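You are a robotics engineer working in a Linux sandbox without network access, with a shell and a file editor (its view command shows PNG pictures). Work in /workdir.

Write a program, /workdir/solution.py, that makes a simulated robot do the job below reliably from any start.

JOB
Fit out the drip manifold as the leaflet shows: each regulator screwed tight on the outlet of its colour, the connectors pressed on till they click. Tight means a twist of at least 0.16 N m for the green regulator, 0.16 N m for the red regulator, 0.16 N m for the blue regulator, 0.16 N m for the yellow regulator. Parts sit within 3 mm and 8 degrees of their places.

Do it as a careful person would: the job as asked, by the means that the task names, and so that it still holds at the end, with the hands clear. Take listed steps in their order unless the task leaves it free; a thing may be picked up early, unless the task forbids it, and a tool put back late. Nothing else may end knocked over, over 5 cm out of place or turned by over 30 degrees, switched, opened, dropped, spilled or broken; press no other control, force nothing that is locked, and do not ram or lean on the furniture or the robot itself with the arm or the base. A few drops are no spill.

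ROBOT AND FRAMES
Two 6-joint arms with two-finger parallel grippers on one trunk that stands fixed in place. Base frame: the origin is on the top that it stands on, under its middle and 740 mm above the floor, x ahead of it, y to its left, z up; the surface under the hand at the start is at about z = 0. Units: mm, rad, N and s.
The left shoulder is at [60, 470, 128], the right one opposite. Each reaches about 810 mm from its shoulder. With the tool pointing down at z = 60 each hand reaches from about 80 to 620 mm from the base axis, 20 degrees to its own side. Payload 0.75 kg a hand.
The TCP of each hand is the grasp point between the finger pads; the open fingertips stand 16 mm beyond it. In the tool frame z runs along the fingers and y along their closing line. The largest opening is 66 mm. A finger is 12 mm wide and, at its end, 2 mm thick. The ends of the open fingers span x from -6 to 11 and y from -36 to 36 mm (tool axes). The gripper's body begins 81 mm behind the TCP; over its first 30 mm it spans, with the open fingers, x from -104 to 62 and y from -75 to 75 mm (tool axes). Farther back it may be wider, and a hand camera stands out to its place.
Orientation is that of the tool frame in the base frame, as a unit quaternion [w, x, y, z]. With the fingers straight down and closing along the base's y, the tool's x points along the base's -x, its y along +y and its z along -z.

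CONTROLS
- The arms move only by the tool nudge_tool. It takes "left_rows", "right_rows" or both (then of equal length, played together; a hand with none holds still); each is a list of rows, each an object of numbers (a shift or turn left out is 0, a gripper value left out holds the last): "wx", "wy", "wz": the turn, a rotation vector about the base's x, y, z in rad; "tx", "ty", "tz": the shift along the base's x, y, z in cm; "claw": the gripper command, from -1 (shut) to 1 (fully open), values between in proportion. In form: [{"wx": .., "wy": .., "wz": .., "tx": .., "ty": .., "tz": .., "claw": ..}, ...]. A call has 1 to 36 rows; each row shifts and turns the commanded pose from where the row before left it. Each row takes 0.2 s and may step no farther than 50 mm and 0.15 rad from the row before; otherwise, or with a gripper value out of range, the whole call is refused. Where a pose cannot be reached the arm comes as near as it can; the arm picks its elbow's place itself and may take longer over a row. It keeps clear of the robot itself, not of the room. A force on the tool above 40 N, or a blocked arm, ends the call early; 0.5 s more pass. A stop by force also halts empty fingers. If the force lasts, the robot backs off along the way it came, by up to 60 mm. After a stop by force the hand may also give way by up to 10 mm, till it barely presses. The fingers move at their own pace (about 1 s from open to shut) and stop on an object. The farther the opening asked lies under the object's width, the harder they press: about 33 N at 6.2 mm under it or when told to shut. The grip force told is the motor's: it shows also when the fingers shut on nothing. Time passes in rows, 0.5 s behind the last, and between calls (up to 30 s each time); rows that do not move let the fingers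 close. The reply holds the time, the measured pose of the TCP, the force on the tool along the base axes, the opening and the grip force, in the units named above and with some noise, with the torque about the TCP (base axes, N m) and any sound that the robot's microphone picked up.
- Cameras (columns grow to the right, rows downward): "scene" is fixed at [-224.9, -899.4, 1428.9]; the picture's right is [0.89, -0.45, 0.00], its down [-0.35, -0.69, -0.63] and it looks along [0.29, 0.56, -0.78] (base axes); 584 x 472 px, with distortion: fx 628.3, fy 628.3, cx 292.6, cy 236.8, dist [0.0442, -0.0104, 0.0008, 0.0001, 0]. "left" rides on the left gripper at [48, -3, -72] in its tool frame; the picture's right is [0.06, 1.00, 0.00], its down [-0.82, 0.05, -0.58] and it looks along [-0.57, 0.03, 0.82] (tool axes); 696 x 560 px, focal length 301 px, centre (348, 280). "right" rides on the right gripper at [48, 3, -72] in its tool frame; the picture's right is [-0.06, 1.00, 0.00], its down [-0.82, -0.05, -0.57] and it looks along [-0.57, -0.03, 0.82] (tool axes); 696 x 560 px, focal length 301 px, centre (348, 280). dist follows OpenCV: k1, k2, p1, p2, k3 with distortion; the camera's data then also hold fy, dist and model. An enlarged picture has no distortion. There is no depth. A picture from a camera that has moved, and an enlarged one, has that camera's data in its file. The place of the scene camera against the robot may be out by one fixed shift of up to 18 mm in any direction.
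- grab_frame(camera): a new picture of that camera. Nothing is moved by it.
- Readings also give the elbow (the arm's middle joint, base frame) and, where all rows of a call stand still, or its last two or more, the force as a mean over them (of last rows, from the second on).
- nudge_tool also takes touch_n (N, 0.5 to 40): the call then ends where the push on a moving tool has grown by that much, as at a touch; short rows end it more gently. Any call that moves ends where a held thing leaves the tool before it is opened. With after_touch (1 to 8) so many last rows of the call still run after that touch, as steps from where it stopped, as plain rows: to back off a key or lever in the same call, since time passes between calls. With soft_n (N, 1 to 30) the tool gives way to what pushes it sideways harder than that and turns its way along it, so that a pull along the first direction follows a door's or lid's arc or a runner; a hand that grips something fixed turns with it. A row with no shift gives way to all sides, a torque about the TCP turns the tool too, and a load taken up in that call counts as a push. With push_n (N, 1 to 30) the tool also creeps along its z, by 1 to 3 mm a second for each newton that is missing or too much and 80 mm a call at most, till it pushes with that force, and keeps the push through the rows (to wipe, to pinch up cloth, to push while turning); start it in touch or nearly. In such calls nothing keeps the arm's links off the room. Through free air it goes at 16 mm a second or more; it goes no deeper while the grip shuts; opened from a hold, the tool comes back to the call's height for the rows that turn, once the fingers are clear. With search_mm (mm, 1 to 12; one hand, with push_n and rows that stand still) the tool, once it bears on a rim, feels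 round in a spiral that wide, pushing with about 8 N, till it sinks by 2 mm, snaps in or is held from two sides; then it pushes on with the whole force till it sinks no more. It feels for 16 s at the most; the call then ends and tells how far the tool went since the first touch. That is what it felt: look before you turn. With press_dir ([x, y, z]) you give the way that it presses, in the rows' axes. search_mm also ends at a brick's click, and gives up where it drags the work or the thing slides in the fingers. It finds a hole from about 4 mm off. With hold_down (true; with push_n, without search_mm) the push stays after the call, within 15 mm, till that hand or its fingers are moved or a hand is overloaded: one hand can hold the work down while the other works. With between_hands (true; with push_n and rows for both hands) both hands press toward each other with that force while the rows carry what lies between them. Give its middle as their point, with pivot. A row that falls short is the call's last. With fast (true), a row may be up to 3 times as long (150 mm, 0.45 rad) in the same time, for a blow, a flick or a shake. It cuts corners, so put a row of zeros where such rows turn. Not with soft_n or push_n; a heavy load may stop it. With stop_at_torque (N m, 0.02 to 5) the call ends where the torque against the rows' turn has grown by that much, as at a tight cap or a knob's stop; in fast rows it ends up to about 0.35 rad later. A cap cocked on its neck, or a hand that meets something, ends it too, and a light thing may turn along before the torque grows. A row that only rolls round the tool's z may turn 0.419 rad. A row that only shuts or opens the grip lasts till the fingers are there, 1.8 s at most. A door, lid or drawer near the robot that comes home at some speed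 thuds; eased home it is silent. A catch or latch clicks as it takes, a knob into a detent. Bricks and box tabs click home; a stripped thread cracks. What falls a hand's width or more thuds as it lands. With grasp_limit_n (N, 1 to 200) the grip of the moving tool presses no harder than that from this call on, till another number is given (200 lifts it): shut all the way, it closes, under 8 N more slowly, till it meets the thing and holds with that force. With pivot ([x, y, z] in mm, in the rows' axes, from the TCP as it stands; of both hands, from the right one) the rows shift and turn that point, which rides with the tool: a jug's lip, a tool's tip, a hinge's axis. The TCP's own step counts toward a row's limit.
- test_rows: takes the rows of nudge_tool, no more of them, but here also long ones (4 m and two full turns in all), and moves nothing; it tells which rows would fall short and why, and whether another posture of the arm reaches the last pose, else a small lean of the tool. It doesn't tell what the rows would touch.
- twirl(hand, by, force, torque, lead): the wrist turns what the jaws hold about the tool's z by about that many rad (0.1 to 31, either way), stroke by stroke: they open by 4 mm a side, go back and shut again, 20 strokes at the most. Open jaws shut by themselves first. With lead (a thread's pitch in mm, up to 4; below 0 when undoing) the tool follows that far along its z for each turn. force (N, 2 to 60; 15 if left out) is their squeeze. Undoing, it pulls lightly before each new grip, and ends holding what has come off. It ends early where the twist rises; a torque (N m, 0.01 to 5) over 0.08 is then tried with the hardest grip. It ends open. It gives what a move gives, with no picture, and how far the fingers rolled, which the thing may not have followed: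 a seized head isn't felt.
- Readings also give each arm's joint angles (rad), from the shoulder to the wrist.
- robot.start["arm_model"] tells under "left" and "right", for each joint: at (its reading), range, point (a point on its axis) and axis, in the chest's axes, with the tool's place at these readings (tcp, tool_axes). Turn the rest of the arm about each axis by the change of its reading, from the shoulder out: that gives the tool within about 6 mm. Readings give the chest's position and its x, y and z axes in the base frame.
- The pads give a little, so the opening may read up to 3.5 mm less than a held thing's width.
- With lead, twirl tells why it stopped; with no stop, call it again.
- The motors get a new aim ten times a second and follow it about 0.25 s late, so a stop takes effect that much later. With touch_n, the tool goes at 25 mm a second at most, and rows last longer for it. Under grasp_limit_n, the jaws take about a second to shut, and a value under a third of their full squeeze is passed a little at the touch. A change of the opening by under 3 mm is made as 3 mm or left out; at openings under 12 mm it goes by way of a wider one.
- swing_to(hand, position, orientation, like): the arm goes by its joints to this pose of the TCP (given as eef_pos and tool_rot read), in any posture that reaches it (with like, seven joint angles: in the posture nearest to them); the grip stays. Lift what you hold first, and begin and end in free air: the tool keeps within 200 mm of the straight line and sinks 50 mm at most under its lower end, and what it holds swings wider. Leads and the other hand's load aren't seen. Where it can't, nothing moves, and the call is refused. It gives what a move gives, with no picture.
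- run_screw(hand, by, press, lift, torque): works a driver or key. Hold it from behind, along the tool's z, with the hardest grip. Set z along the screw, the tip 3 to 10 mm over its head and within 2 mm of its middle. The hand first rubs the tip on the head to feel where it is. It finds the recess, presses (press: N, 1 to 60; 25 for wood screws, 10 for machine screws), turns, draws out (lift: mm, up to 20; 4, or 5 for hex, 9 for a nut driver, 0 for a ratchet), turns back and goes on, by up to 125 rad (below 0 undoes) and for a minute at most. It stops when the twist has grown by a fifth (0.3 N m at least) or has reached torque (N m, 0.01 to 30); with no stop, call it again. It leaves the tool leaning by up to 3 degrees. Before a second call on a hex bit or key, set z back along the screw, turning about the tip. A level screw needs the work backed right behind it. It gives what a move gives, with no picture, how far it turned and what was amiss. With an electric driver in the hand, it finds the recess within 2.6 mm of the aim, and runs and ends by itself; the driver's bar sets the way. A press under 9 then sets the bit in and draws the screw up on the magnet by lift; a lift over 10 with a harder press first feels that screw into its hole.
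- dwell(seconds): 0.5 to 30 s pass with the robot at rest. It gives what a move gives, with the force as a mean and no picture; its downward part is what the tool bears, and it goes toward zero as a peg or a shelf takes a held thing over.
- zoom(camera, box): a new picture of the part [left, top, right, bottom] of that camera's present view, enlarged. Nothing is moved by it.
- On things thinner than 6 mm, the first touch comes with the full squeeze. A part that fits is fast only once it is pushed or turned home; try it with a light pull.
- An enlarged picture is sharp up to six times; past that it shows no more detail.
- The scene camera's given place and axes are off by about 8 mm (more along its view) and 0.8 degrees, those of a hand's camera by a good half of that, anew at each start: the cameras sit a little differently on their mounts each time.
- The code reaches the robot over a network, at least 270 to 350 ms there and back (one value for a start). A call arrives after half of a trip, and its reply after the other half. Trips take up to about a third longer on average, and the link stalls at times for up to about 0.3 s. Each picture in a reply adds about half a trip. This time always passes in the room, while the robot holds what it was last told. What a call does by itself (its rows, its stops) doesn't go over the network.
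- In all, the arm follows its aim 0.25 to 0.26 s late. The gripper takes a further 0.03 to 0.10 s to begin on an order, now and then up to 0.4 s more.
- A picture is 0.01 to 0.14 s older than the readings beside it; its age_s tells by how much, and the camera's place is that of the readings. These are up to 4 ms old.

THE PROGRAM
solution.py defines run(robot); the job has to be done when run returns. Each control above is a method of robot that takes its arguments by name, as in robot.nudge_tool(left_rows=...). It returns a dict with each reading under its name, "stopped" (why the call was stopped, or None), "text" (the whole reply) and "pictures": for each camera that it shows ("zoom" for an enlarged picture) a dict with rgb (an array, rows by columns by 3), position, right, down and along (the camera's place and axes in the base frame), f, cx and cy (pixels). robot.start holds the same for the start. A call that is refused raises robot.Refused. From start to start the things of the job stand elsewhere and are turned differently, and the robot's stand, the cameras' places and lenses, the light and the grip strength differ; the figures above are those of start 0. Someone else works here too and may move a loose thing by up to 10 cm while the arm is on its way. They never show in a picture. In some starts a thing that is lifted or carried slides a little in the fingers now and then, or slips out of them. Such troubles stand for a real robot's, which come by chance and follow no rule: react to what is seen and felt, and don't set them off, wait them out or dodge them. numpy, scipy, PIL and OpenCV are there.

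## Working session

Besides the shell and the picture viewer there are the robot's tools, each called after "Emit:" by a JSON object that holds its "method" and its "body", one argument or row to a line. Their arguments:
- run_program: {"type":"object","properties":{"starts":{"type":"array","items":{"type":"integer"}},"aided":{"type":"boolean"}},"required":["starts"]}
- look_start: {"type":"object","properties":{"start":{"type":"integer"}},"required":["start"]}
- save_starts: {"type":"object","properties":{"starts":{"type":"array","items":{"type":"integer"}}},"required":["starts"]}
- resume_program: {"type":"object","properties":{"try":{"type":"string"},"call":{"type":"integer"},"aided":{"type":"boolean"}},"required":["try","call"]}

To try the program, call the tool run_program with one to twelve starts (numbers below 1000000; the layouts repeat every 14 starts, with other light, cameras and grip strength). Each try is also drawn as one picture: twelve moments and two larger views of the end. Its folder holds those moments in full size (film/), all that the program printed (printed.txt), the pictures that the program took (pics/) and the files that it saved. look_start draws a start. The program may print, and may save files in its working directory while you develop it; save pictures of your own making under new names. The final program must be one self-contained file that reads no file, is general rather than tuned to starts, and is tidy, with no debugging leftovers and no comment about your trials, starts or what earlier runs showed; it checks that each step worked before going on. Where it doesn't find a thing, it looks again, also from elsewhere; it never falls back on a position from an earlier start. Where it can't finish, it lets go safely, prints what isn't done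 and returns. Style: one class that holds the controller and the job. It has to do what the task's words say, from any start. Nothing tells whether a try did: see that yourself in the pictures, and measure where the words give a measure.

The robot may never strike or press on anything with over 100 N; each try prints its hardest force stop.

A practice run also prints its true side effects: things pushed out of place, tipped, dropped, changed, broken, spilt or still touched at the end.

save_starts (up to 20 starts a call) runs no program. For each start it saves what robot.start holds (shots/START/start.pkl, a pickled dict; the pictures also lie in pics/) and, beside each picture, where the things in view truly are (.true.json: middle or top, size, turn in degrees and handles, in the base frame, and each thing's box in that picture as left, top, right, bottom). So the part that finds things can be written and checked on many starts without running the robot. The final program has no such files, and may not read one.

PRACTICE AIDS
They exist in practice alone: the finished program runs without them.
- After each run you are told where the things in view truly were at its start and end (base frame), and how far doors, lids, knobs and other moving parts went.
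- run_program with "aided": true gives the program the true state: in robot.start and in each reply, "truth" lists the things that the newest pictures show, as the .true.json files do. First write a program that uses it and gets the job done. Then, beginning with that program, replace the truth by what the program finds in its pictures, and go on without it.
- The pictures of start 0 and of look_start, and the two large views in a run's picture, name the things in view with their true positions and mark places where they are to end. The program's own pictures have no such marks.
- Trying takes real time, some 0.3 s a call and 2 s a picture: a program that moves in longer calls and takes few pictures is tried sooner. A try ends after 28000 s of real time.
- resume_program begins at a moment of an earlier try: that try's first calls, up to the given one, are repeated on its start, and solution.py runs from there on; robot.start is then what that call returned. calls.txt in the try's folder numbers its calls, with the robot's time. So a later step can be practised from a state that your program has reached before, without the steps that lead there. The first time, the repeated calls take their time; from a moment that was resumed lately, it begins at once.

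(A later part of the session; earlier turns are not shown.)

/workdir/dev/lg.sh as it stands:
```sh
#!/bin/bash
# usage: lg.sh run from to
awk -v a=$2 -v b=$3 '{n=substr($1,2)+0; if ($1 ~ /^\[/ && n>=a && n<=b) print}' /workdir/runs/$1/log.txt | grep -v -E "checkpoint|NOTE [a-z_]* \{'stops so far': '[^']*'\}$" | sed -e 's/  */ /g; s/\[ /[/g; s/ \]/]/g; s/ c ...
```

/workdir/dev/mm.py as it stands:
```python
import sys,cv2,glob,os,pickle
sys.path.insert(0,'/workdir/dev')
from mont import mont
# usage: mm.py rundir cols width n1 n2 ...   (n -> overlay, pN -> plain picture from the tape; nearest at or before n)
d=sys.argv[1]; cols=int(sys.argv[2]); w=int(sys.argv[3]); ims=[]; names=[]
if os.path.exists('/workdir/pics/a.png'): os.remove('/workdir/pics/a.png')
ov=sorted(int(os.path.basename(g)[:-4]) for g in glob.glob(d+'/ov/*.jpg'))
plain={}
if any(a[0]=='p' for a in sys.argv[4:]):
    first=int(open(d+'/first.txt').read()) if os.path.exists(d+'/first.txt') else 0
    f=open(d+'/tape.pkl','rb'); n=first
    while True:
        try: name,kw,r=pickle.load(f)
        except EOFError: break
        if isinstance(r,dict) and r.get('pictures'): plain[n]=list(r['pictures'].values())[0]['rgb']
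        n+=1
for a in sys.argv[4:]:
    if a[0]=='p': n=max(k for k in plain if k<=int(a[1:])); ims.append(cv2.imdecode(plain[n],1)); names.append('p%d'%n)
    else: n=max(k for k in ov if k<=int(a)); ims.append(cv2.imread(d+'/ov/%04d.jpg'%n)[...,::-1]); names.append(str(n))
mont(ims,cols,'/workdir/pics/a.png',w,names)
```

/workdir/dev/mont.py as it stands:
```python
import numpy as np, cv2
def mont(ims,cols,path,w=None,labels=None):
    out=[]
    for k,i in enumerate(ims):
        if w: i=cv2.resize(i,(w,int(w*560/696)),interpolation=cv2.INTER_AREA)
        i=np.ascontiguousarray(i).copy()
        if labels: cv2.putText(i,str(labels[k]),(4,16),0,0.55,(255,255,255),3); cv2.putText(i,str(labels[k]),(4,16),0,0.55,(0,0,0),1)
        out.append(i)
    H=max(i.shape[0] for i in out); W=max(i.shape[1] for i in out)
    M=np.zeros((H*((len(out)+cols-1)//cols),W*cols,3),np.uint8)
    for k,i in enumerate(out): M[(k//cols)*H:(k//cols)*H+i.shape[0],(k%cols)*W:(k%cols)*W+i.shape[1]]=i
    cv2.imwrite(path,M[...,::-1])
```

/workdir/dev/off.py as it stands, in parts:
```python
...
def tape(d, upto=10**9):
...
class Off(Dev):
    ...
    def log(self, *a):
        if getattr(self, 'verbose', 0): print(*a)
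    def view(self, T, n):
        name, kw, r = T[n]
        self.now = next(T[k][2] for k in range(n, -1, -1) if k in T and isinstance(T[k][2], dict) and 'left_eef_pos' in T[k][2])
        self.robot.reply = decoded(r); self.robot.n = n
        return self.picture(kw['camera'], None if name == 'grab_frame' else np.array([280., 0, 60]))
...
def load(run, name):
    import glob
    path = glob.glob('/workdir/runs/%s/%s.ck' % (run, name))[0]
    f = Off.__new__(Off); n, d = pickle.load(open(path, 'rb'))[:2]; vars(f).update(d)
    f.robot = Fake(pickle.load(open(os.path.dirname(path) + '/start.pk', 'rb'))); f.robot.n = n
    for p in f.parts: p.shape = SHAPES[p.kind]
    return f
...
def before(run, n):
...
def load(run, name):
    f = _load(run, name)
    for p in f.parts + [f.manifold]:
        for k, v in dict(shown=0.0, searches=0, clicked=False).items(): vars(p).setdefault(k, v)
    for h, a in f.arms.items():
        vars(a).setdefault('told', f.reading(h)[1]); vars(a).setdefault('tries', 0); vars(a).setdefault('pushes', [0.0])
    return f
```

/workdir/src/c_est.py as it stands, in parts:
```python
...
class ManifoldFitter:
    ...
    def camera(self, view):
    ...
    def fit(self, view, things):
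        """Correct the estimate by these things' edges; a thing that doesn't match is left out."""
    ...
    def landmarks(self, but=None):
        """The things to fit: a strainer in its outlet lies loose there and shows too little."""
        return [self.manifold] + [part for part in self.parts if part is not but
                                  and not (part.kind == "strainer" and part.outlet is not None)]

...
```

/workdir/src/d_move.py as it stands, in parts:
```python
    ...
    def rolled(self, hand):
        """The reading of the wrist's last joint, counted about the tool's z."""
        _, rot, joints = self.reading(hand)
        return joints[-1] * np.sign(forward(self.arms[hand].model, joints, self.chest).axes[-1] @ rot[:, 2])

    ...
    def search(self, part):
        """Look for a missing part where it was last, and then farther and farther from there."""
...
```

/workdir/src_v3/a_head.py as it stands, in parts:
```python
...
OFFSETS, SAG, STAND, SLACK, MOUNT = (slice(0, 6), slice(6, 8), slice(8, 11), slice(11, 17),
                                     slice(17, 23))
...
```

```bash
cd /workdir; dev/lg.sh 013_start18 835 900 190 | grep -v -E "glide"; dev/lg.sh 013_start16 826 876 170 | grep -v -E "glide"
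```

```text
[837 1468] fit right con0.88 con0.92 con0.90 man1.00 fin1.00
[839 1471] fit right fin1.00
[839 1471] try connector dark 0.83 [217.7 -327.76 9.]
[848 1484] grip r 0 -> 25.5 32.9
[848 1484] picked right [1.9 0. 41.44] [0.21 -0.09]
[848 1484] MOUNT right 2 [271.41 -62.56 69.]
[851 1490] fit right reg0.72 reg0.79 reg0.73 con0.90 man0.88 man0.69 man0.78
[851 1490] try connector dark 0.85 [270.52 -64.05 179.76]
[851 1490] hold [2.27 0. 40.58] [0.16 -0.08] gap 25.5 0.85
[853 1492] fit right reg0.71 reg0.82 reg0.75 con0.91 man0.89 man0.83 man0.82
[853 1492] try connector dark 0.83 [273.13 -60.73 170.19]
[853 1492] hold [2.3 0. 40.53] [0.17 -0.07] gap 25.5 0.83
[860 1502] lowered 3.5962203301452504 [0.72 -0.01 -65.6]
[861 1505] NOTE {'heard': 'snap'} 
[861 1505] nudge r {'push_n': 26, 'press_dir': [-0.0, -0.0, -1.0]} roll 1.04>1.04 moved [0.47 0.1 -6.05] tilt [1.09 2.07] F [-3.3, -3.7, 27.4] T 0.04 gap 25.6
[862 1506] grip r 50 -> 49.6 0.0
[864 1508] fit right reg0.71 reg0.79 reg0.74 con0.92 man0.93 man0.84 man0.87 fin1.00
[864 1508] try connector dark 0.81 [271.15 -62.38 129.22]
[864 1508] RESULT connector 2 [0.4 0.72 0.55] 0.81 True
[864 1508] PICK connector dark [358.6 -328.98 9.] [-0. 0. 1.] for 0
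[864 1508] best grip right x [-1. -0. -0.] room 20.0 cost 7.0
[867 1515] fit right con0.85 con0.86 fin0.96
[869 1518] fit right con0.79 fin0.97
[869 1518] try connector dark 0.85 [358.56 -329.06 9.]
[877 1530] grip r 0 -> 25.5 32.9
[877 1530] picked right [1.52 0. 42.02] [0.37 -0.15]
[877 1530] SET DOWN right slant 0.01
[879 1536] NOTE {'heard': 'thud'} stopped in row 7 (right hand): the held thing left the tool; the commanded pose is now the
[879 1536] MISHAP stopped in row 7 (right hand): the held thing left the tool
[881 1540] grip r 50 -> 49.6 0.1
[881 1540] SEARCH connector dark [252.04 -173.88 188.36]
[883 1541] fit right reg0.81 reg0.61 reg0.73 con0.90 con0.91 con0.76 man0.98 man0.98 man0.99 man0.96 fin0.98
[883 1541] try connector dark 0.30 [234.24 -111.6 27.]
[883 1541] try connector dark 0.47 [225.45 -93.49 35.67]
[883 1541] try connector dark 0.29 [251.89 -75.84 41.7]
[883 1541] try connector dark 0.21 [262.91 -131.23 41.7]
[883 1541] try connector dark 0.22 [214.88 -131.23 41.7]
[883 1541] patch connector dark [430. 159.] 0.30 0.89 [234.24 -111.6 27.] [0. 0. 1.] 4.0
[883 1541] try connector dark 0.28 [234.65 23.09 27.]
[883 1541] try connector dark 0.33 [239.34 72.43 41.7]
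[883 1541] try connector dark 0.45 [212.42 53.57 43.35]
[883 1541] try connector dark 0.28 [270.72 25.47 41.7]
[883 1541] try connector dark 0.34 [239.34 4.51 41.7]
[883 1541] patch connector dark [619. 146.] 0.28 0.80 [234.65 23.09 27.] [0. 0. 1.] 4.0
[883 1541] try connector dark 0.24 [235.24 -191.16 27.]
[883 1541] try connector dark 0.22 [215.97 -169.25 41.7]
[883 1541] try connector dark 0.34 [273.94 -193.26 41.7]
[883 1541] try connector dark 0.27 [271.35 -206.26 41.7]
[883 1541] try connector dark 0.51 [224.33 -198.25 45.86]
[883 1541] patch connector dark [324. 168.] 0.51 0.44 [224.33 -198.25 45.86] [-0.03 1. -0.01] 4.0
[883 1541] try connector dark 0.83 [284.88 -226.97 8.99]
[883 1541] patch connector dark [287. 227.] 0.83 0.33 [284.88 -226.97 8.99] [-0. -0. 1.] 0.1
[883 1541] try connector dark 0.02 [150.07 -395.93 -0.]
[883 1541] try connector dark 0.29 [172.1 -436.82 14.7]
[883 1541] try connector dark 0.20 [148.09 -446.76 14.7]
[883 1541] try connector dark 0.22 [161.08 -444.18 14.7]
[883 1541] try connector dark 0.34 [124.07 -388.79 14.7]
[883 1541] patch connector dark [27. 55.] 0.00 0.89 [150.07 -395.93 -0.] [0. 0. 1.] 0.1
[883 1541] try connector dark 0.26 [232.07 -52.65 27.]
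[883 1541] try connector dark 0.31 [236.55 -9.49 41.7]
[883 1541] try connector dark 0.30 [260.56 -67.47 41.7]
[883 1541] try connector dark 0.27 [267.92 -56.45 41.7]
[883 1541] try connector dark 0.28 [249.54 -12.08 41.7]
[883 1541] patch connector dark [512. 150.] 0.26 0.67 [232.07 -52.65 27.] [0. 0. 1.] 4.0
[884 1541] fit right reg0.74 reg0.74 con0.89 con0.93 man0.95 man0.95 man0.93 fin0.99
[884 1541] try connector dark 0.18 [271.03 -142.47 131.]
[884 1541] try connector dark 0.14 [271.03 -142.47 128.5]
[884 1541] try connector dark 0.22 [271.03 -142.47 133.12]
[884 1541] try connector dark 0.07 [271.03 -142.47 147.]
[884 1541] try connector dark 0.17 [271.03 -142.47 137.75]
[886 1547] fit right reg0.71 reg0.75 reg0.70 reg0.79 con0.83 con0.87 man0.95 man0.95 man0.94 man0.98 fin0.94
[886 1547] try connector dark 0.37 [238.63 30. 27.]
[886 1547] try connector dark 0.55 [212.49 37.31 48.36]
[886 1547] try connector dark 0.26 [272.38 28.3 41.7]
[886 1547] try connector dark 0.30 [241.01 75.26 41.7]
[886 1547] try connector dark 0.37 [241.01 7.34 41.7]
[886 1547] patch connector dark [550. 105.] 0.37 1.00 [238.63 30. 27.] [0. 0. 1.] 4.0
[886 1547] try connector dark 0.21 [238.37 -104.59 27.]
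[886 1547] try connector dark 0.44 [299.28 -101.77 54.99]
[886 1547] try connector dark 0.22 [216.72 -128.13 41.7]
[886 1547] try connector dark 0.42 [206.77 -104.12 41.7]
[886 1547] try connector dark 0.31 [216.72 -80.11 41.7]
[886 1547] patch connector dark [356. 118.] 0.44 0.22 [299.28 -101.77 54.99] [-1. -0.03 -0.] 4.0
[886 1547] try connector dark 0.21 [239.17 -184.81 27.]
[886 1547] try connector dark 0.35 [207.63 -190.8 41.7]
[886 1547] try connector dark 0.28 [241.59 -224.76 41.7]
[886 1547] try connector dark 0.27 [254.59 -222.18 41.7]
[886 1547] try connector dark 0.20 [265.6 -214.82 41.7]
[886 1547] patch connector dark [244. 127.] 0.00 1.00 [239.17 -184.81 27.] [0. 0. 1.] 4.0
[886 1547] try connector dark 0.88 [284.75 -226.89 8.99]
[886 1547] patch connector dark [204. 192.] 0.88 0.22 [284.75 -226.89 8.99] [-0. 0. 1.] 0.1
[886 1547] try connector dark 0.43 [263.86 112.83 30.53]
[886 1547] try connector dark 0.56 [272.29 112.16 37.2]
[886 1547] try connector dark 0.33 [241.04 149.57 41.7]
[886 1547] try connector dark 0.23 [254.04 146.99 41.7]
[886 1547] try connector dark 0.35 [209.67 128.61 41.7]
[886 1547] patch connector dark [652. 98.] 0.43 0.00 [263.86 112.83 30.53] [0. -0. 1.] 4.0
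[886 1547] try connector dark 0.31 [235.87 -44.63 27.]
[886 1547] try connector dark 0.29 [238.03 -5.38 41.7]
[886 1547] try connector dark 0.21 [262.05 -63.35 41.7]
[886 1547] try connector dark 0.26 [251.03 -7.96 41.7]
[886 1547] try connector dark 0.18 [269.41 -52.34 41.7]
[886 1547] patch connector dark [442. 108.] 0.31 1.00 [235.87 -44.63 27.] [0. 0. 1.] 4.0
[886 1547] try connector dark 0.20 [235.1 116.74 27.]
[886 1547] try connector dark 0.33 [237.19 168.99 41.7]
[886 1547] try connector dark 0.66 [270.66 115.77 48.64]
[886 1547] try connector dark 0.23 [268.57 148.03 41.7]
[886 1547] try connector dark 0.19 [268.57 122.03 41.7]
[886 1547] patch connector dark [682. 90.] 0.66 0.66 [270.66 115.77 48.64] [-1. 0.02 0.02] 4.0
[887 1547] fit right reg0.76 reg0.78 con0.70 man0.87 man0.95 fin0.93
[887 1547] try connector dark 0.58 [268.35 -139.65 122.59]
[887 1547] try connector dark 0.49 [266.21 -138.82 122.85]
[887 1547] try connector dark 0.43 [269.12 -141.39 124.03]
[887 1547] try connector dark 0.27 [271.07 -142.57 137.75]
[887 1547] try connector dark 0.24 [271.07 -142.57 142.37]
[887 1547] searched True [268.35 -139.65 122.59] [-0.14 0.04 0.99]
[887 1547] PICK connector dark [268.35 -139.65 122.59] [-0.14 0.04 0.99] for 0
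[887 1547] best grip right x [-0.86 0.5 -0.14] room 7.7 cost 8.5
[889 1556] fit right reg0.72 reg0.73 con0.74 con0.60 con0.92 man0.86 man0.96 fin0.99
[891 1559] fit right reg0.87 reg0.74 con0.71 con0.91 man0.84 man0.89 fin1.00
[891 1559] try connector dark 0.47 [266.76 -138.14 119.03]
[900 1572] grip r 0 -> 0.0 25.8
[900 1572] MISHAP the fingers don't hold the connector
[828 1437] grip r 50 -> 50.2 0.1
[831 1440] fit right man1.00 fin0.98
[831 1440] try connector dark 0.69 [139.9 1.26 0.31]
[831 1440] PICK connector dark [139.9 1.26 0.31] [0. -0. 1.] for 1
[831 1440] best grip left x [-0.87 -0.5 0.] room 19.8 cost 1.0
[836 1449] fit left reg0.86 reg0.84 con0.01 man0.89 man0.94 man1.00 man0.94 fin0.97
[836 1449] try connector dark 0.64 [82.36 16.39 0.02]
[836 1449] patch connector dark [449. 106.] 0.64 1.00 [82.36 16.39 0.02] [-0. 0. 1.] 0.1
[837 1449] try connector dark 0.63 [82.37 16.39 0.01]
[837 1449] patch connector dark [449. 106.] 0.63 1.00 [82.37 16.39 0.01] [-0. 0. 1.] 0.1
[837 1449] best grip left x [-0.97 -0.26 -0.] room -10.7 cost 0.2
[840 1456] PICK connector dark [363.86 -284.73 8.98] [0. -0. 1.] for 3
[840 1456] best grip right x [-1. -0. 0.] room 19.8 cost -1.0
[842 1458] fit right con0.83 con0.86 fin0.97
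[844 1461] fit right con0.76 fin0.99
[844 1461] try connector dark 0.81 [363.81 -284.77 8.98]
[855 1476] grip r 0 -> 25.4 32.7
[855 1476] picked right [0.49 0. 41.08] [0.56 0.2]
[855 1476] MOUNT right 3 [276.04 -98.36 69.]
[858 1482] fit right reg0.78 reg0.76 con0.80 man0.77 man0.89
[858 1482] try connector dark 0.80 [273.33 -98.55 187.82]
[858 1482] hold [1.5 -0.52 40.45] [0.62 0.89] gap 25.4 0.80
[860 1484] fit right reg0.81 reg0.82 con0.86 man0.75 man0.87
[860 1484] try connector dark 0.80 [277.38 -97.41 170.55]
[860 1484] hold [1.51 -0.51 40.44] [0.6 0.91] gap 25.4 0.80
[869 1496] lowered 7.086799435101703 [0.89 0.13 -69.09]
[870 1499] NOTE {'heard': 'snap'} 
[870 1499] nudge r {'push_n': 26, 'press_dir': [-0.0, -0.0, -1.0]} roll 1.00>1.00 moved [0.64 -0.23 -10.17] tilt [0.06 2.16] F [-4.2, -5.7, 28.5] T 0.04 gap 25.7
[871 1500] grip r 50 -> 49.7 0.0
[873 1502] fit right reg0.79 reg0.73 con0.87 man0.88 man0.95 fin1.00
[873 1502] try connector dark 0.79 [275.96 -98.01 128.14]
[873 1502] RESULT connector 3 [0.36 -0.36 0.6] 0.79 True
[873 1502] PICK connector dark [82.38 16.37 0.02] [-0. 0. 1.] for 0
[873 1502] best grip left x [-0.97 -0.26 -0.] room -10.6 cost -0.6
```

```bash
cd /workdir; cat shots/0/*scene*.true.json 2>/dev/null | python3 -c "
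import json,sys
d=json.load(sys.stdin)
for t in (d if isinstance(d,list) else d.get('things',d)):
    if 'manifold' in str(t): print(t)" ; ls shots/0 shots/0/pics | head -20; cat > /tmp/t.py <<'E'
exec(open('/workdir/dev/off.py').read())
import re
for s in map(int,sys.argv[1:]):
    run='013_start%d'%s
    L=open('/workdir/runs/%s/log.txt'%run).read().split('\n')
    mounts=[int(l[1:].split()[0]) for i,l in enumerate(L) if 'MOUNT' in l and 'PICK regulator' in next(x for x in L[i::-1] if 'PICK' in x)]
    T=tape(run,mounts[3]+70)
    for m in mounts[:4]:
        f=before(run,m); 
        for p in f.parts:
            if p.outlet is None: p.known=False; p.hand=None
        for a in f.arms.values(): a.held=None
        st,cov=f.state,f.cov
        ns=[n for n in T if m<n<m+45 and T[n][0]=='zoom'][:5]
        for n in ns:
            v=f.view(T,n); f.state,f.cov=st.copy(),cov*0.0001
            sl=np.arange(len(st))[f.arms[v.hand].slot][SLACK]
            f.state[sl]=0; f.cov[sl,sl]=np.r_[[3.]*3,[0.015]*3]**2
            f.fade_slack=lambda v:None
            cs=f.fit(v,f.landmarks()); tool=f.camera(v).tool
            x=f.state[sl]
            print(s,n,v.hand[0],'roll %5.2f'%f.rolled(v.hand),'shift',x[:3],'rot',x[3:]*1000,'match %.2f'%f.manifold.match)
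        print()
E
python3 /tmp/t.py 14 17 2>&1 | sed -e 's/  */ /g'
```

```text
shots/0:
pics
start.pkl

shots/0/pics:
000_left.json
000_left.png
000_left.true.json
000_right.json
000_right.png
000_right.true.json
000_scene.json
000_scene.png
000_scene.true.json
14 526 l roll -1.10 shift [-0.78 0.11 -0.08] rot [-0.01 -4.19 0.55] match 0.95
14 528 l roll -1.10 shift [-0.56 -0.09 0.13] rot [ 1. -4.06 0.35] match 0.98
14 542 l roll -2.20 shift [-0.45 0.68 0.16] rot [-1.44 -2.06 -0.86] match 1.00
14 549 l roll -2.20 shift [-0.55 1.01 1.46] rot [-16.77 -7.98 0.58] match 0.40
14 556 l roll -2.19 shift [-0.5 0.36 0.3 ] rot [-0.52 -2.16 -0.16] match 1.00

14 608 l roll -1.03 shift [0.22 0.03 0.24] rot [-0.89 -0.86 -0.19] match 0.97
14 610 l roll -1.05 shift [0.36 0.02 0.5 ] rot [-0.88 2.12 -0.48] match 0.98
14 625 l roll -2.21 shift [0.03 0.07 0.76] rot [-1.61 -1.86 0.16] match 0.53
14 631 l roll -2.18 shift [-0. -0. -0.] rot [0. 0. 0.] match 0.13
14 638 l roll -2.20 shift [0.22 0.2 1.17] rot [-4.65 -3.58 -1.15] match 0.49

14 715 r roll 1.02 shift [-0.27 1.17 0.53] rot [-13.26 0.41 -0.34] match 0.81
14 717 r roll 1.02 shift [-0.41 0.87 0.81] rot [-15.46 -0.13 -0.83] match 0.87
14 732 r roll -2.19 shift [ 4.78 0.69 -1.28] rot [ 4.73 -11.32 -10.03] match 0.32
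14 741 r roll -2.21 shift [-0. 0. -0.] rot [-0. 0. -0.] match 0.33
14 750 r roll -2.19 shift [-0. 0. -0.] rot [-0. 0. -0.] match 0.22

14 967 r roll 1.10 shift [ 0. -0. -0.] rot [-0. -0. -0.] match 0.11
14 970 r roll 1.03 shift [0. 0. 0.] rot [-0. -0. -0.] match 0.21
14 973 r roll 0.90 shift [0. 0. 0.] rot [-0. -0. -0.] match 0.13

17 426 r roll 1.07 shift [-1.49 -0.06 0.11] rot [ -1.61 -12.23 -2.44] match 0.89
17 428 r roll 1.06 shift [-1.45 0.69 0.32] rot [ -6.55 -13.46 -2.71] match 0.98
17 441 r roll -2.20 shift [-0.45 -1.47 -1.01] rot [ 1.76 1.75 -4.5 ] match 0.95
17 450 r roll -2.20 shift [-0.37 0.35 0.26] rot [-4.55 -1.12 -1.6 ] match 0.96
17 457 r roll -2.19 shift [-1.75 3.97 -3.63] rot [-44.84 18.21 -4.79] match 0.85

17 502 l roll -1.05 shift [-0.22 0.15 0.34] rot [-1.58 -1.5 1.84] match 0.97
17 504 l roll -1.05 shift [-0.22 -0.06 0.15] rot [-0.62 -0.48 1.89] match 0.98
17 521 l roll -2.20 shift [-0.25 1.19 1.04] rot [-4.87 -5.48 0.7 ] match 0.40
17 528 l roll -2.21 shift [-0.14 0.15 1.41] rot [-3.45 -9.39 3.57] match 0.57
17 535 l roll -2.20 shift [0.26 0.47 0.08] rot [ 0.71 -1.65 -0.9 ] match 0.65

17 616 r roll 0.99 shift [0.41 1.37 0.59] rot [-12.86 -0.11 -1.2 ] match 0.93
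17 618 r roll 0.98 shift [ 0.69 -0.45 0.13] rot [2.26 2.03 0.45] match 0.96
17 632 r roll -2.20 shift [-0.26 0.14 -0.17] rot [-2.63 1.45 -2.53] match 0.85
17 639 r roll -2.20 shift [ 0.01 -0.57 0.35] rot [-2.4 2.09 -0.47] match 0.94
17 645 r roll -2.20 shift [-0.55 0.31 -0.97] rot [-7.65 5.53 -0.56] match 0.92

17 689 l roll -0.96 shift [-0.03 -0.03 0.47] rot [-2.75 1.21 0.82] match 0.82
17 691 l roll -0.97 shift [-0.96 -2.22 0.92] rot [ 17.96 -13.5 -2.88] match 0.85
17 707 l roll -2.20 shift [0. 0. 0.] rot [-0. -0. 0.] match 0.30
17 713 l roll -2.20 shift [ 0. -0. 0.] rot [ 0. -0. -0.] match 0.25
17 719 l roll -2.20 shift [ 0. -0. 0.] rot [-0. -0. 0.] match 0.24
Traceback (most recent call last):
  File "<string>", line 3, in <module>
    d=json.load(sys.stdin)
json.decoder.JSONDecodeError: Expecting value: line 1 column 1 (char 0)
```

```bash
cd /workdir; cat > /tmp/t.py <<'E'
import re,sys
ang={15:(95,80,50,79),16:(79,80,80,30),17:(78,80,80,94),18:(62,95,84,61),19:(71,94,80,34),20:(79,79,95,14),21:(80,80,80,79),22:(36,80,84,96),23:(78,72,50,79)}
for s in ang:
    L=open('/workdir/runs/013_start%d/log.txt'%s).read().split('\n')
    cur=[]
    for l in L:
        if 'MOUNT' in l: cur=[]
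        m=re.search(r"nudge (\w) \{'stop_at_torque': ([\d.]+)\} roll (\S+)>(\S+) .* T (\S+)",l)
        if m: cur.append((m.group(1),float(m.group(2)),float(m.group(4))-float(m.group(3)),float(m.group(5))))
        m=re.search(r"RESULT regulator (\d) (.*)",l)
        if m:
            i=int(m.group(1)); print(s,i,cur[0][0],'ang %3d'%ang[s][i],'sum %.2f'%sum(c[2] for c in cur),' '.join(('%.2f' if c[1]<.2 else '[%.2f]')%c[2] for c in cur),'T',cur[-2][3],cur[-1][3],re.sub(' +',' ',m.group(2)))
E
python3 /tmp/t.py
```

```text
15 2 r ang  50 sum 23.02 3.99 3.99 3.99 3.99 3.99 2.95 [0.12] T -0.09 -0.06 [0.26 0.77 0.43] 0.84 True
15 1 l ang  80 sum 22.63 3.98 4.00 3.99 3.99 4.00 2.55 [0.12] T -0.12 0.04 [0.24 0.76 0.24] 0.85 True
15 3 r ang  79 sum 22.37 3.99 3.99 3.99 3.99 3.99 2.25 [0.17] T -0.08 -0.06 [0.7 0.78 0.83] 0.74 True
15 0 l ang  95 sum 21.97 3.99 3.99 3.98 3.99 3.98 1.94 [0.10] T -0.12 0.0 [0.25 0.36 0.25] 0.87 True
16 2 l ang  80 sum 22.49 3.99 3.99 3.98 3.99 3.99 2.43 [0.12] T -0.12 -0.13 [0.16 0.62 0.24] 0.84 True
16 1 l ang  80 sum 22.61 4.00 4.00 3.99 4.00 3.99 2.50 [0.13] T -0.18 -0.13 [0.28 0.87 0.24] 0.86 True
16 3 r ang  30 sum 23.20 3.99 3.99 3.99 3.98 3.98 3.17 [0.10] T -0.12 -0.13 [0.19 0.92 0.34] 0.80 True
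16 0 l ang  79 sum 22.69 3.99 3.99 3.99 3.99 4.00 2.58 [0.15] T -0.05 -0.04 [0.22 0.69 0.27] 0.85 True
17 2 r ang  80 sum 22.45 3.99 4.00 3.99 3.99 3.99 2.42 [0.07] T -0.17 -0.03 [0.16 0.69 0.43] 0.84 True
17 1 l ang  80 sum 22.77 4.00 3.99 4.00 3.99 3.99 2.70 [0.10] T -0.18 0.01 [0.49 0.66 0.43] 0.77 True
17 3 r ang  94 sum 22.16 4.00 4.00 3.99 3.99 3.99 2.06 [0.13] T -0.12 -0.04 [0.35 0.65 0.41] 0.76 True
17 0 l ang  78 sum 22.49 4.01 4.00 4.00 4.00 3.99 2.46 [0.03] T -0.2 -0.15 [0.18 0.31 0.22] 0.80 True
18 1 l ang  95 sum 22.14 4.00 4.00 4.01 4.01 4.01 2.04 [0.07] T -0.17 0.01 [0.75 1.09 1.25] 0.73 True
18 2 r ang  84 sum 22.30 3.99 3.98 3.99 3.99 3.98 2.33 [0.04] T -0.18 -0.08 [0.27 0.68 0.37] 0.86 True
18 0 l ang  62 sum 22.77 4.00 4.01 3.99 3.99 4.00 2.65 [0.13] T -0.13 -0.08 [0.31 0.42 0.37] 0.80 True
18 3 r ang  61 sum 22.26 3.99 3.98 3.99 3.99 3.99 2.20 [0.12] T -0.1 -0.03 [0.24 0.62 0.28] 0.78 True
19 2 l ang  80 sum 22.62 4.01 4.00 3.99 4.00 4.00 2.48 [0.14] T -0.07 -0.02 [0.44 0.69 0.59] 0.78 True
19 1 l ang  94 sum 22.44 3.99 4.00 4.00 4.00 4.00 2.35 [0.10] T -0.12 -0.04 [0.73 0.76 0.72] 0.81 True
19 3 r ang  34 sum 22.49 3.99 4.00 4.00 3.99 3.99 2.40 [0.12] T -0.14 -0.03 [0.2 0.85 0.28] 0.78 True
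19 0 l ang  71 sum 22.44 3.99 3.98 3.98 3.97 3.98 2.41 [0.13] T -0.1 -0.01 [0.74 0.48 0.72] 0.78 True
20 2 l ang  95 sum 22.27 4.00 3.99 3.99 4.00 3.99 2.13 [0.17] T -0.07 0.03 [0.19 0.6 0.17] 0.79 True
20 1 l ang  79 sum 22.31 3.99 3.98 3.98 3.99 3.99 2.34 [0.04] T -0.13 -0.07 [0.78 1.2 1.38] 0.70 True
20 3 r ang  14 sum 22.69 3.98 3.99 3.99 3.98 3.99 2.69 [0.07] T -0.13 0.0 [0.29 0.92 0.43] 0.77 True
20 0 l ang  79 sum 22.42 4.00 4.01 4.00 4.00 3.99 2.29 [0.13] T -0.14 -0.02 [0.33 0.43 0.4 ] 0.77 True
21 1 l ang  80 sum 22.64 4.00 3.99 3.99 3.99 3.99 2.57 [0.11] T -0.12 -0.03 [0.28 0.59 0.4 ] 0.87 True
21 2 r ang  80 sum 22.45 3.99 3.99 4.00 3.99 4.00 2.37 [0.11] T -0.11 -0.03 [0.24 0.64 0.27] 0.85 True
21 0 l ang  80 sum 22.76 4.00 3.99 4.00 3.99 4.01 2.65 [0.12] T -0.06 0.01 [0.38 0.6 0.42] 0.84 True
21 3 r ang  79 sum 22.27 3.98 3.99 3.98 3.98 3.98 2.31 [0.05] T -0.21 -0.04 [0.48 0.61 0.52] 0.68 True
22 1 l ang  80 sum 22.73 4.01 4.00 4.00 3.99 4.00 2.64 [0.09] T -0.11 -0.01 [0.23 0.47 0.41] 0.82 True
22 2 r ang  84 sum 23.11 4.01 4.00 4.00 4.00 4.00 2.98 [0.12] T -0.1 0.02 [0.19 0.51 0.33] 0.73 True
22 0 l ang  36 sum 23.15 3.99 3.99 3.99 3.99 4.00 3.05 [0.14] T -0.14 -0.08 [0.27 0.28 0.41] 0.78 True
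22 3 r ang  96 sum 22.79 4.00 3.99 3.99 4.00 4.00 2.74 [0.07] T -0.13 -0.02 [0.3 0.46 0.37] 0.72 True
23 1 l ang  72 sum 22.76 4.00 3.99 3.99 4.00 4.00 2.67 [0.11] T -0.12 -0.03 [1.56 1.16 2.39] 0.66 True
23 2 r ang  50 sum 22.93 3.99 4.00 4.00 4.00 4.00 2.87 [0.07] T -0.14 0.0 [0.3 0.61 0.39] 0.83 True
23 0 l ang  78 sum 22.72 4.01 3.99 3.99 4.00 3.99 2.66 [0.08] T -0.16 -0.06 [0.34 0.55 0.4 ] 0.81 True
23 3 r ang  79 sum 22.27 3.99 3.98 3.99 3.98 3.99 2.25 [0.09] T -0.12 -0.02 [0.58 0.42 0.67] 0.76 True
```

```bash
cd /workdir; dev/lg.sh 013_start14 130 160 150 | grep -v -E "patch" | head -70; python3 dev/mm.py runs/013_start14 3 520 p137 137 p141 141 p143 p151; cat shots/0/pics/000_scene.true.json | head -c 1500
```

```text
[130 181] glide l [0.79 -0.14 -5.63] -> [-0.24 0.85 -0.61] [-0.26 -0.01 0.27] F [0.0, -0.1, 2.9] 
[131 182] glide l [-0.24 0.85 -3.63] -> [-0.07 -0.49 1.56] [0.43 0.04 -0.03] F [0.9, -0.2, 2.5] 
[132 183] glide l [-0.07 -0.49 -5.02] -> [0.76 -0.96 0.18] [-0.05 -0.51 -0.] F [-1.5, 0.7, 1.4] 
[133 186] grip l 0 -> 15.2 9.6
[133 186] picked left [1.95 -0. 39.23] [0.22 -0.13]
[133 186] SET DOWN left slant 0.00
[134 188] glide l [0. 0. 115.91] -> [0. -0.51 10.8] [-0.93 -1.37 -0.12] F [0.5, 0.0, -2.1] 
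[135 192] glide l [-225.04 -277.47 0.8] -> [-1.18 -0.38 -8.09] [-1.46 2.13 0.43] F [0.0, 5.6, -1.2] 
[136 194] glide l [-1.18 -0.38 -91.01] -> [0.8 1.4 -4.54] [0.34 0.45 -0.16] F [-0.2, 0.5, 1.4] 
[137 194] fit left
[137 194] try strainer white 0.41 [143.24 -1.98 37.44]
[137 194] try strainer white 0.41 [143.27 -2.01 37.56]
[137 194] try strainer white 0.65 [143.74 -1.44 36.1]
[137 194] try strainer white 0.72 [156.48 -1.45 38.8]
[137 194] try strainer white 0.30 [145.99 -1.62 36.55]
[137 194] hold [-12.43 -0.21 37.38] [27.3 0.39] gap 15.2 0.72
[137 194] MISHAP the strainer has tipped in the fingers
[139 200] glide l [0. 0. 134.96] -> [0. 2.2 8.] [-0.95 -0.56 -0.09] F [-1.5, 2.9, -2.3] 
[139 200] SET DOWN left slant 0.50
[140 204] glide l [0.23 25.94 -38.11] -> [-0.24 2.28 -9.77] [2.63 1.74 -11.12] F [-2.6, 8.1, -3.4] 
[141 206] glide l [-0.24 2.28 -102.87] -> [-0.24 -0.76 -2.98] [0.31 -0.12 -0.13] F [0.4, 0.9, 0.8] 
[142 206] fit left
[142 206] try strainer white 0.59 [142.87 29.96 35.03]
[142 206] try strainer white 0.36 [139.23 43.21 25.63]
[142 206] try strainer white 0.58 [145.78 27.77 32.11]
[142 206] try strainer white 0.38 [139.23 43.21 30.63]
[142 206] try strainer white 0.46 [145.89 27.59 29.35]
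[142 206] hold [-12.94 -0.15 37.02] [28.3 0.33] gap 15.2 0.59
[143 209] glide l [-0.22 -0.91 -17.18] -> [0.22 -2.41 2.35] [-0.23 -0.17 0.2] F [-0.3, 3.9, 0.0] 
[144 209] fit left
[144 209] try strainer white 0.69 [142.21 32.56 15.65]
[144 209] hold [-12.98 -0.13 37.05] [28.4 0.29] gap 15.2 0.69
[145 211] glide l [0.24 -2.47 -5.84] -> [-0.29 -0.77 -0.15] [-0.3 0.02 0.26] F [-1.4, 6.2, 1.1] 
[146 212] glide l [-0.29 -0.77 -3.56] -> [-0.69 2.53 -1.3] [0.57 0.48 -0.13] F [0.0, -1.2, 2.2] 
[147 214] glide l [-0.69 2.53 -4.08] -> [0.74 -0.1 1.27] [0.03 0.01 -0.18] F [-0.9, -1.9, 0.9] 
[148 215] glide l [0.74 -0.1 -3.83] -> [0.87 -0.89 -0.24] [-0.37 -0.17 0.06] F [-1.6, 6.4, 1.4] 
[149 216] grip l 40 -> 40.3 0.1
[150 218] glide l [0. 0. 35.94] -> [0.49 -1.11 14.22] [-1.4 -0.27 0.06] F [-0.3, -1.5, -2.1] 
[151 218] fit left fin0.99
[151 218] try strainer white 0.21 [141.52 31.14 0.]
[151 218] MISHAP the strainer isn't where it was
[153 222] grip l 50 -> 50.2 0.1
[154 224] glide l [-3.89 20.77 149.39] -> [-4.77 22.15 79.06] [0.33 0.36 0.03] F [0.9, -2.4, -0.6] 
[155 226] glide l [-4.18 19.03 72.06] -> [-3.65 18.55 71.38] [0.18 0.16 0.05] F [1.2, -8.9, 0.1] 
[156 227] glide l [-3.99 21.28 78.38] -> [-3.34 20. 72.41] [0.42 0.13 0.02] F [2.0, -10.3, 0.6] 
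[157 228] glide l [-2.76 16.92 65.41] -> [-2.88 14.52 61.05] [0.66 0.12 -0.16] F [1.9, -10.8, 1.0] 
[157 228] SEARCH strainer white [141.52 31.14 0.]
[158 231] glide l [-3.1 82.57 88.05] -> [-1.26 1.36 -7.81] [-1.61 1.62 0.51] F [0.5, -4.6, 2.5] 
[159 231] fit left str0.61 col0.74 reg0.86 reg1.00 man0.82 man0.75 man1.00 man0.85 fin0.98
[159 231] try strainer white 0.37 [136.81 42.54 -0.]
[159 231] try strainer white 0.48 [150.23 16.91 8.42]
[159 231] try strainer white 0.33 [131.17 58.15 8.]
[159 231] try strainer white 0.28 [152.22 26.64 8.]
[159 231] try strainer white 0.25 [124.9 53.96 8.]
[159 231] try strainer white 0.36 [145.55 20.53 0.]
[159 231] try strainer white 0.35 [140.25 35.27 8.]
[159 231] try strainer white 0.47 [150.41 16.37 8.24]
[159 231] try strainer white 0.26 [161.31 3.76 8.]
[159 231] try strainer white 0.26 [147.64 36.74 8.]
[159 231] try strainer white 0.19 [238.9 109.24 27.]
[159 231] try strainer white 0.39 [225.96 109.68 35.]
[159 231] try strainer white 0.56 [254.61 112.62 27.09]
[159 231] try strainer white 0.41 [258.94 123.34 35.]
[159 231] try strainer white 0.39 [258.94 96.01 35.]
[160 231] try strainer white 0.17 [238.9 109.24 27.]
[160 231] try strainer white 0.25 [264.6 109.68 35.]
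[160 231] try strainer white 0.22 [225.96 109.68 35.]
[160 231] try strainer white 0.24 [258.94 123.34 35.]
[160 231] try strainer white 0.26 [258.94 96.01 35.]
{"time_s": 0.0, "things": [{"name": "gauze strainer", "centre": [230.0, 265.0, 25.0], "size": [16.0, 16.0, 32.0], "yaw": -90.0, "tilt": 0, "foot_top_z": [9.0, 41.0], "box": [245, 197, 251, 208]}, {"name": "sealing collar", "centre": [230.0, -220.0, 15.0], "size": [25.0, 25.0, 12.0], "yaw": -90.0, "tilt": 0, "foot_top_z": [9.0, 21.0]}, {"name": "gauze strainer", "centre": [300.0, 265.0, 25.0], "size": [16.0, 16.0, 32.0], "yaw": -90.0, "tilt": 0, "foot_top_z": [9.0, 41.0], "box": [267, 189, 273, 200]}, {"name": "sealing collar", "centre": [300.0, -220.0, 15.0], "size": [25.0, 25.0, 12.0], "yaw": -90.0, "tilt": 0, "foot_top_z": [9.0, 21.0]}, {"name": "gauze strainer", "centre": [370.0, 265.0, 25.0], "size": [16.0, 16.0, 32.0], "yaw": -90.0, "tilt": 0, "foot_top_z": [9.0, 41.0], "box": [288, 181, 293, 193]}, {"name": "sealing collar", "centre": [370.0, -220.0, 15.0], "size": [25.0, 25.0, 12.0], "yaw": -90.0, "tilt": 0, "foot_top_z": [9.0, 21.0], "box": [371, 306, 381, 316]}, {"name": "gauze strainer", "centre": [440.0, 265.0, 25.0], "size": [16.0, 16.0, 32.0], "yaw": -90.0, "tilt": 0, "foot_top_z": [9.0, 41.0], "box": [308, 174, 313, 185]}, {"name": "sealing collar", "centre": [440.0, -220.0, 15.0], "size": [25.0, 25.0, 12.0], "yaw": -90.0, "tilt": 0, "foot_top_z": [9.0, 21.0], "box": [393, 296, 404, 305]}, {"name": "green regulator", "centre": [370.0, 340.0, 44.0], "size": [37.0, 37.0, 69.0], "yaw": -90.0, "tilt": 0, "foot_top_z": [9.0, 78.0], "box": [273, 157, 285, 179]}, {"nam
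```

View /workdir/pics/a.png

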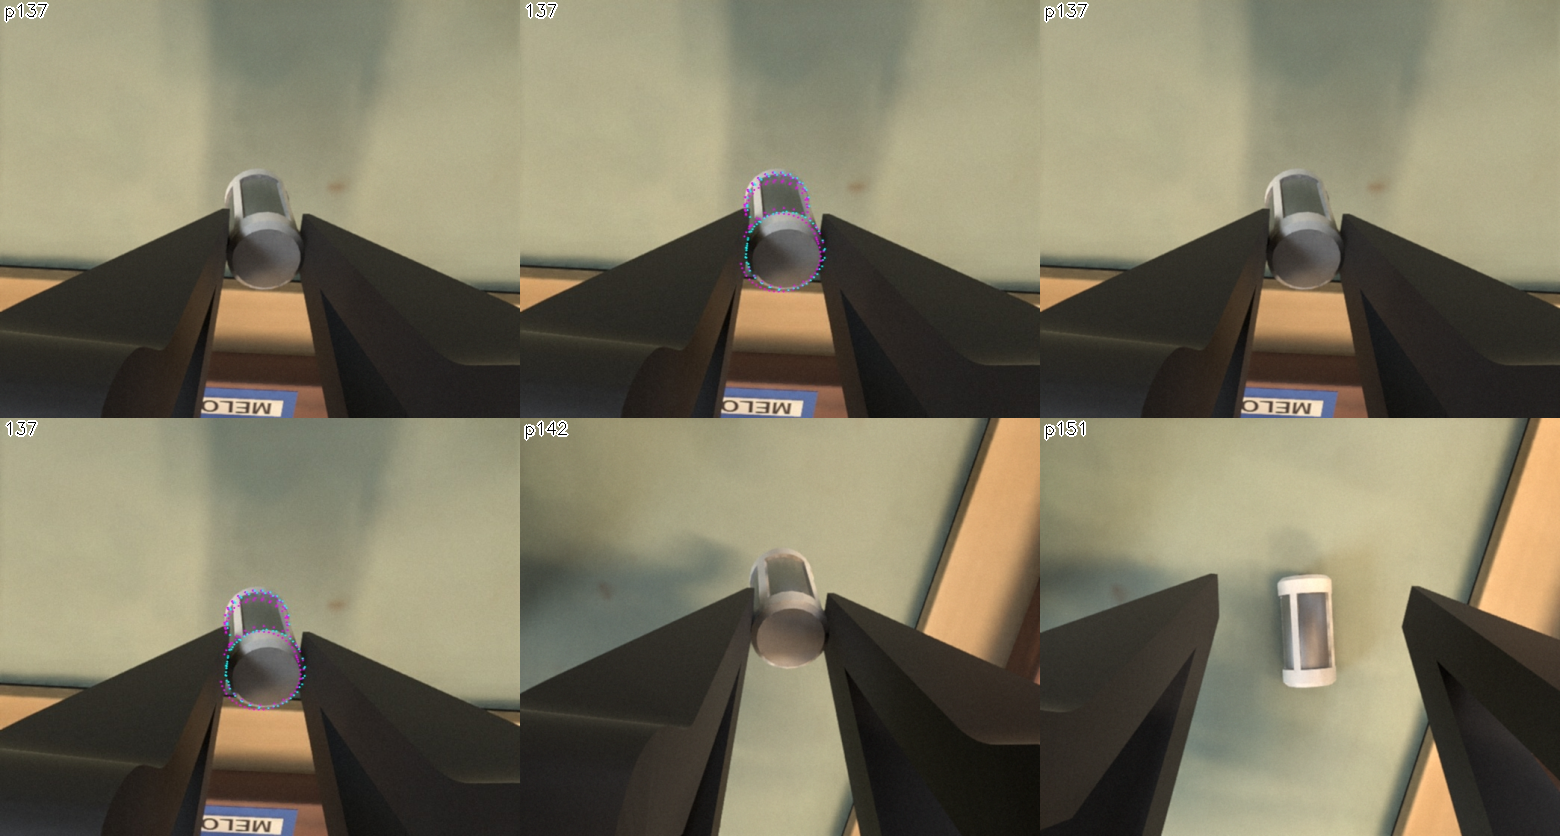

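```bash
cd /workdir; dev/lg.sh 013_start14 1311 1340 150 | grep -v -E "patch|try" | head -50; python3 -c "
import json
d=json.load(open('shots/0/pics/000_scene.true.json'))
for t in d['things']:
    if 'manifold' in t['name'] or 'leaf' in t['name']: print(t)"; python3 dev/mm.py runs/013_start18 2 700 p883 883 p886 887
```

```text
[1311 2443] SET DOWN right slant 0.25
[1312 2445] glide r [-139.46 -119.04 -11.38] -> [0.29 -2.51 0.41] [0.46 -0.33 -0.25] F [0.2, 3.1, 2.4] 
[1313 2448] glide r [0.29 -2.51 -136.6] -> [0.07 3.85 -6.18] [-0.39 0.27 0.17] F [-0.2, 0.6, 1.2] 
[1314 2448] fit right
[1314 2448] hold [8.52 0.46 39.63] [-14.55 -0.91] gap 25.5 0.67
[1315 2451] glide r [-0.29 3.87 -18.51] -> [-0.31 0.43 -0.5] [-0.33 -0.08 -0.16] F [0.4, 0.0, 1.8] 
[1316 2451] fit right
[1316 2451] hold [8.55 0.49 39.58] [-14.68 -0.95] gap 25.5 0.58
[1317 2454] glide r [-0.37 0.42 -7.63] -> [-0.55 0.36 0.41] [0.11 0.1 0.06] F [-0.1, 1.3, 1.1] 
[1318 2455] glide r [-0.55 0.36 -4.41] -> [0.4 -0.38 0.06] [-0.01 0.09 0.19] F [0.1, 1.1, 1.2] 
[1319 2456] glide r [0.4 -0.38 -4.] -> [0.9 -0.21 -0.99] [-0.09 -0.01 -0.02] F [-0.1, -0.1, 1.8] 
[1320 2458] glide r [0.9 -0.21 -4.] -> [0.71 -0.69 -0.15] [-0.05 -0.01 -0.34] F [-1.4, -0.2, 6.2] 
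[1321 2459] glide r [0.71 -0.69 -2.2] -> [0.31 -1.36 -1.96] [-0.26 0.22 -0.48] F [-2.9, -0.5, 12.0] 
[1322 2460] grip r 50 -> 50.2 0.0
[1323 2462] glide r [0. 0. 60.15] -> [-0.46 3.94 9.64] [1.44 0. 0.35] F [-0.1, 0.7, -3.6] 
[1324 2462] fit right fin0.84
[1324 2462] PICK connector dark [142.7 -129.49 0.71] [0. -0. 1.] for 2
[1324 2462] best grip right x [-1. -0. 0.] room 19.8 cost -0.1
[1325 2465] glide r [0. 0. 38.29] -> [-0.13 -0.19 0.65] [0.07 -0.08 -0.3] F [0.5, 1.5, -3.2] 
[1326 2466] glide r [4.7 4.37 -9.35] -> [0.37 -0.22 -7.27] [-0.77 -0.02 0.92] F [-0.7, -1.9, -0.2] 
[1327 2468] glide r [0.37 -0.22 -17.46] -> [-0.26 -2.9 -3.87] [-0.42 -0.17 -0.01] F [-0.1, 0.5, 1.4] 
[1328 2468] fit right col0.06 reg0.84 con0.59 con0.85 man0.20 man0.08 fin0.82
[1329 2471] glide r [-1.7 -2.83 -19.5] -> [-0.1 -0.57 0.05] [-0.12 0.09 -0.09] F [0.7, 0.6, 1.7] 
[1330 2471] fit right man0.22 fin0.91
[1331 2473] glide r [-0.17 -0.43 -6.41] -> [-0.35 0.24 0.27] [-0.14 0.11 -0.01] F [0.1, 0.1, 2.0] 
[1332 2474] glide r [-0.35 0.24 -3.74] -> [-0.11 0.57 0.13] [-0.13 0.13 -0.09] F [-0.3, 0.9, 1.4] 
[1333 2476] glide r [-0.11 0.57 -12.] -> [-0.34 -0.74 -0.39] [0.23 0.05 -0.01] F [-0.8, 0.8, 2.4] 
[1334 2478] glide r [-0.34 -0.74 -12.] -> [-0.02 0.9 0.59] [0.25 -0.01 -0.03] F [0.1, 0.4, 2.1] 
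[1335 2479] glide r [-0.02 0.9 -3.37] -> [0.05 -0.95 -0.29] [-0.31 0.12 0.13] F [0.2, 0.7, 4.5] 
[1336 2480] glide r [0.05 -0.95 -3.52] -> [-0.19 -1.71 -3.5] [-0.54 0.12 0.25] F [-1.9, -0.4, 9.7] 
[1337 2481] glide r [-0.19 -1.71 -3.51] -> [-0.74 -2.2 -2.74] [-0.76 0.45 0.37] F [-2.0, -2.3, 15.2] 
[1337 2481] MISHAP the fingers don't get down to the connector
[1339 2487] glide r [0. 0. 158.44] -> [1.71 4.31 17.39] [2.91 -1.44 -1.] F [0.4, 0.3, -1.9] 
[1340 2488] glide r [1.71 4.31 10.39] -> [-0.71 0.54 -0.19] [-0.18 0.09 0.12] F [-0.8, 0.4, -2.4] 
[1340 2488] PICK connector dark [141.25 -129.83 0.49] [0. -0. 1.] for 2
[1340 2488] best grip right x [-1. -0. 0.] room 19.6 cost -0.1
```

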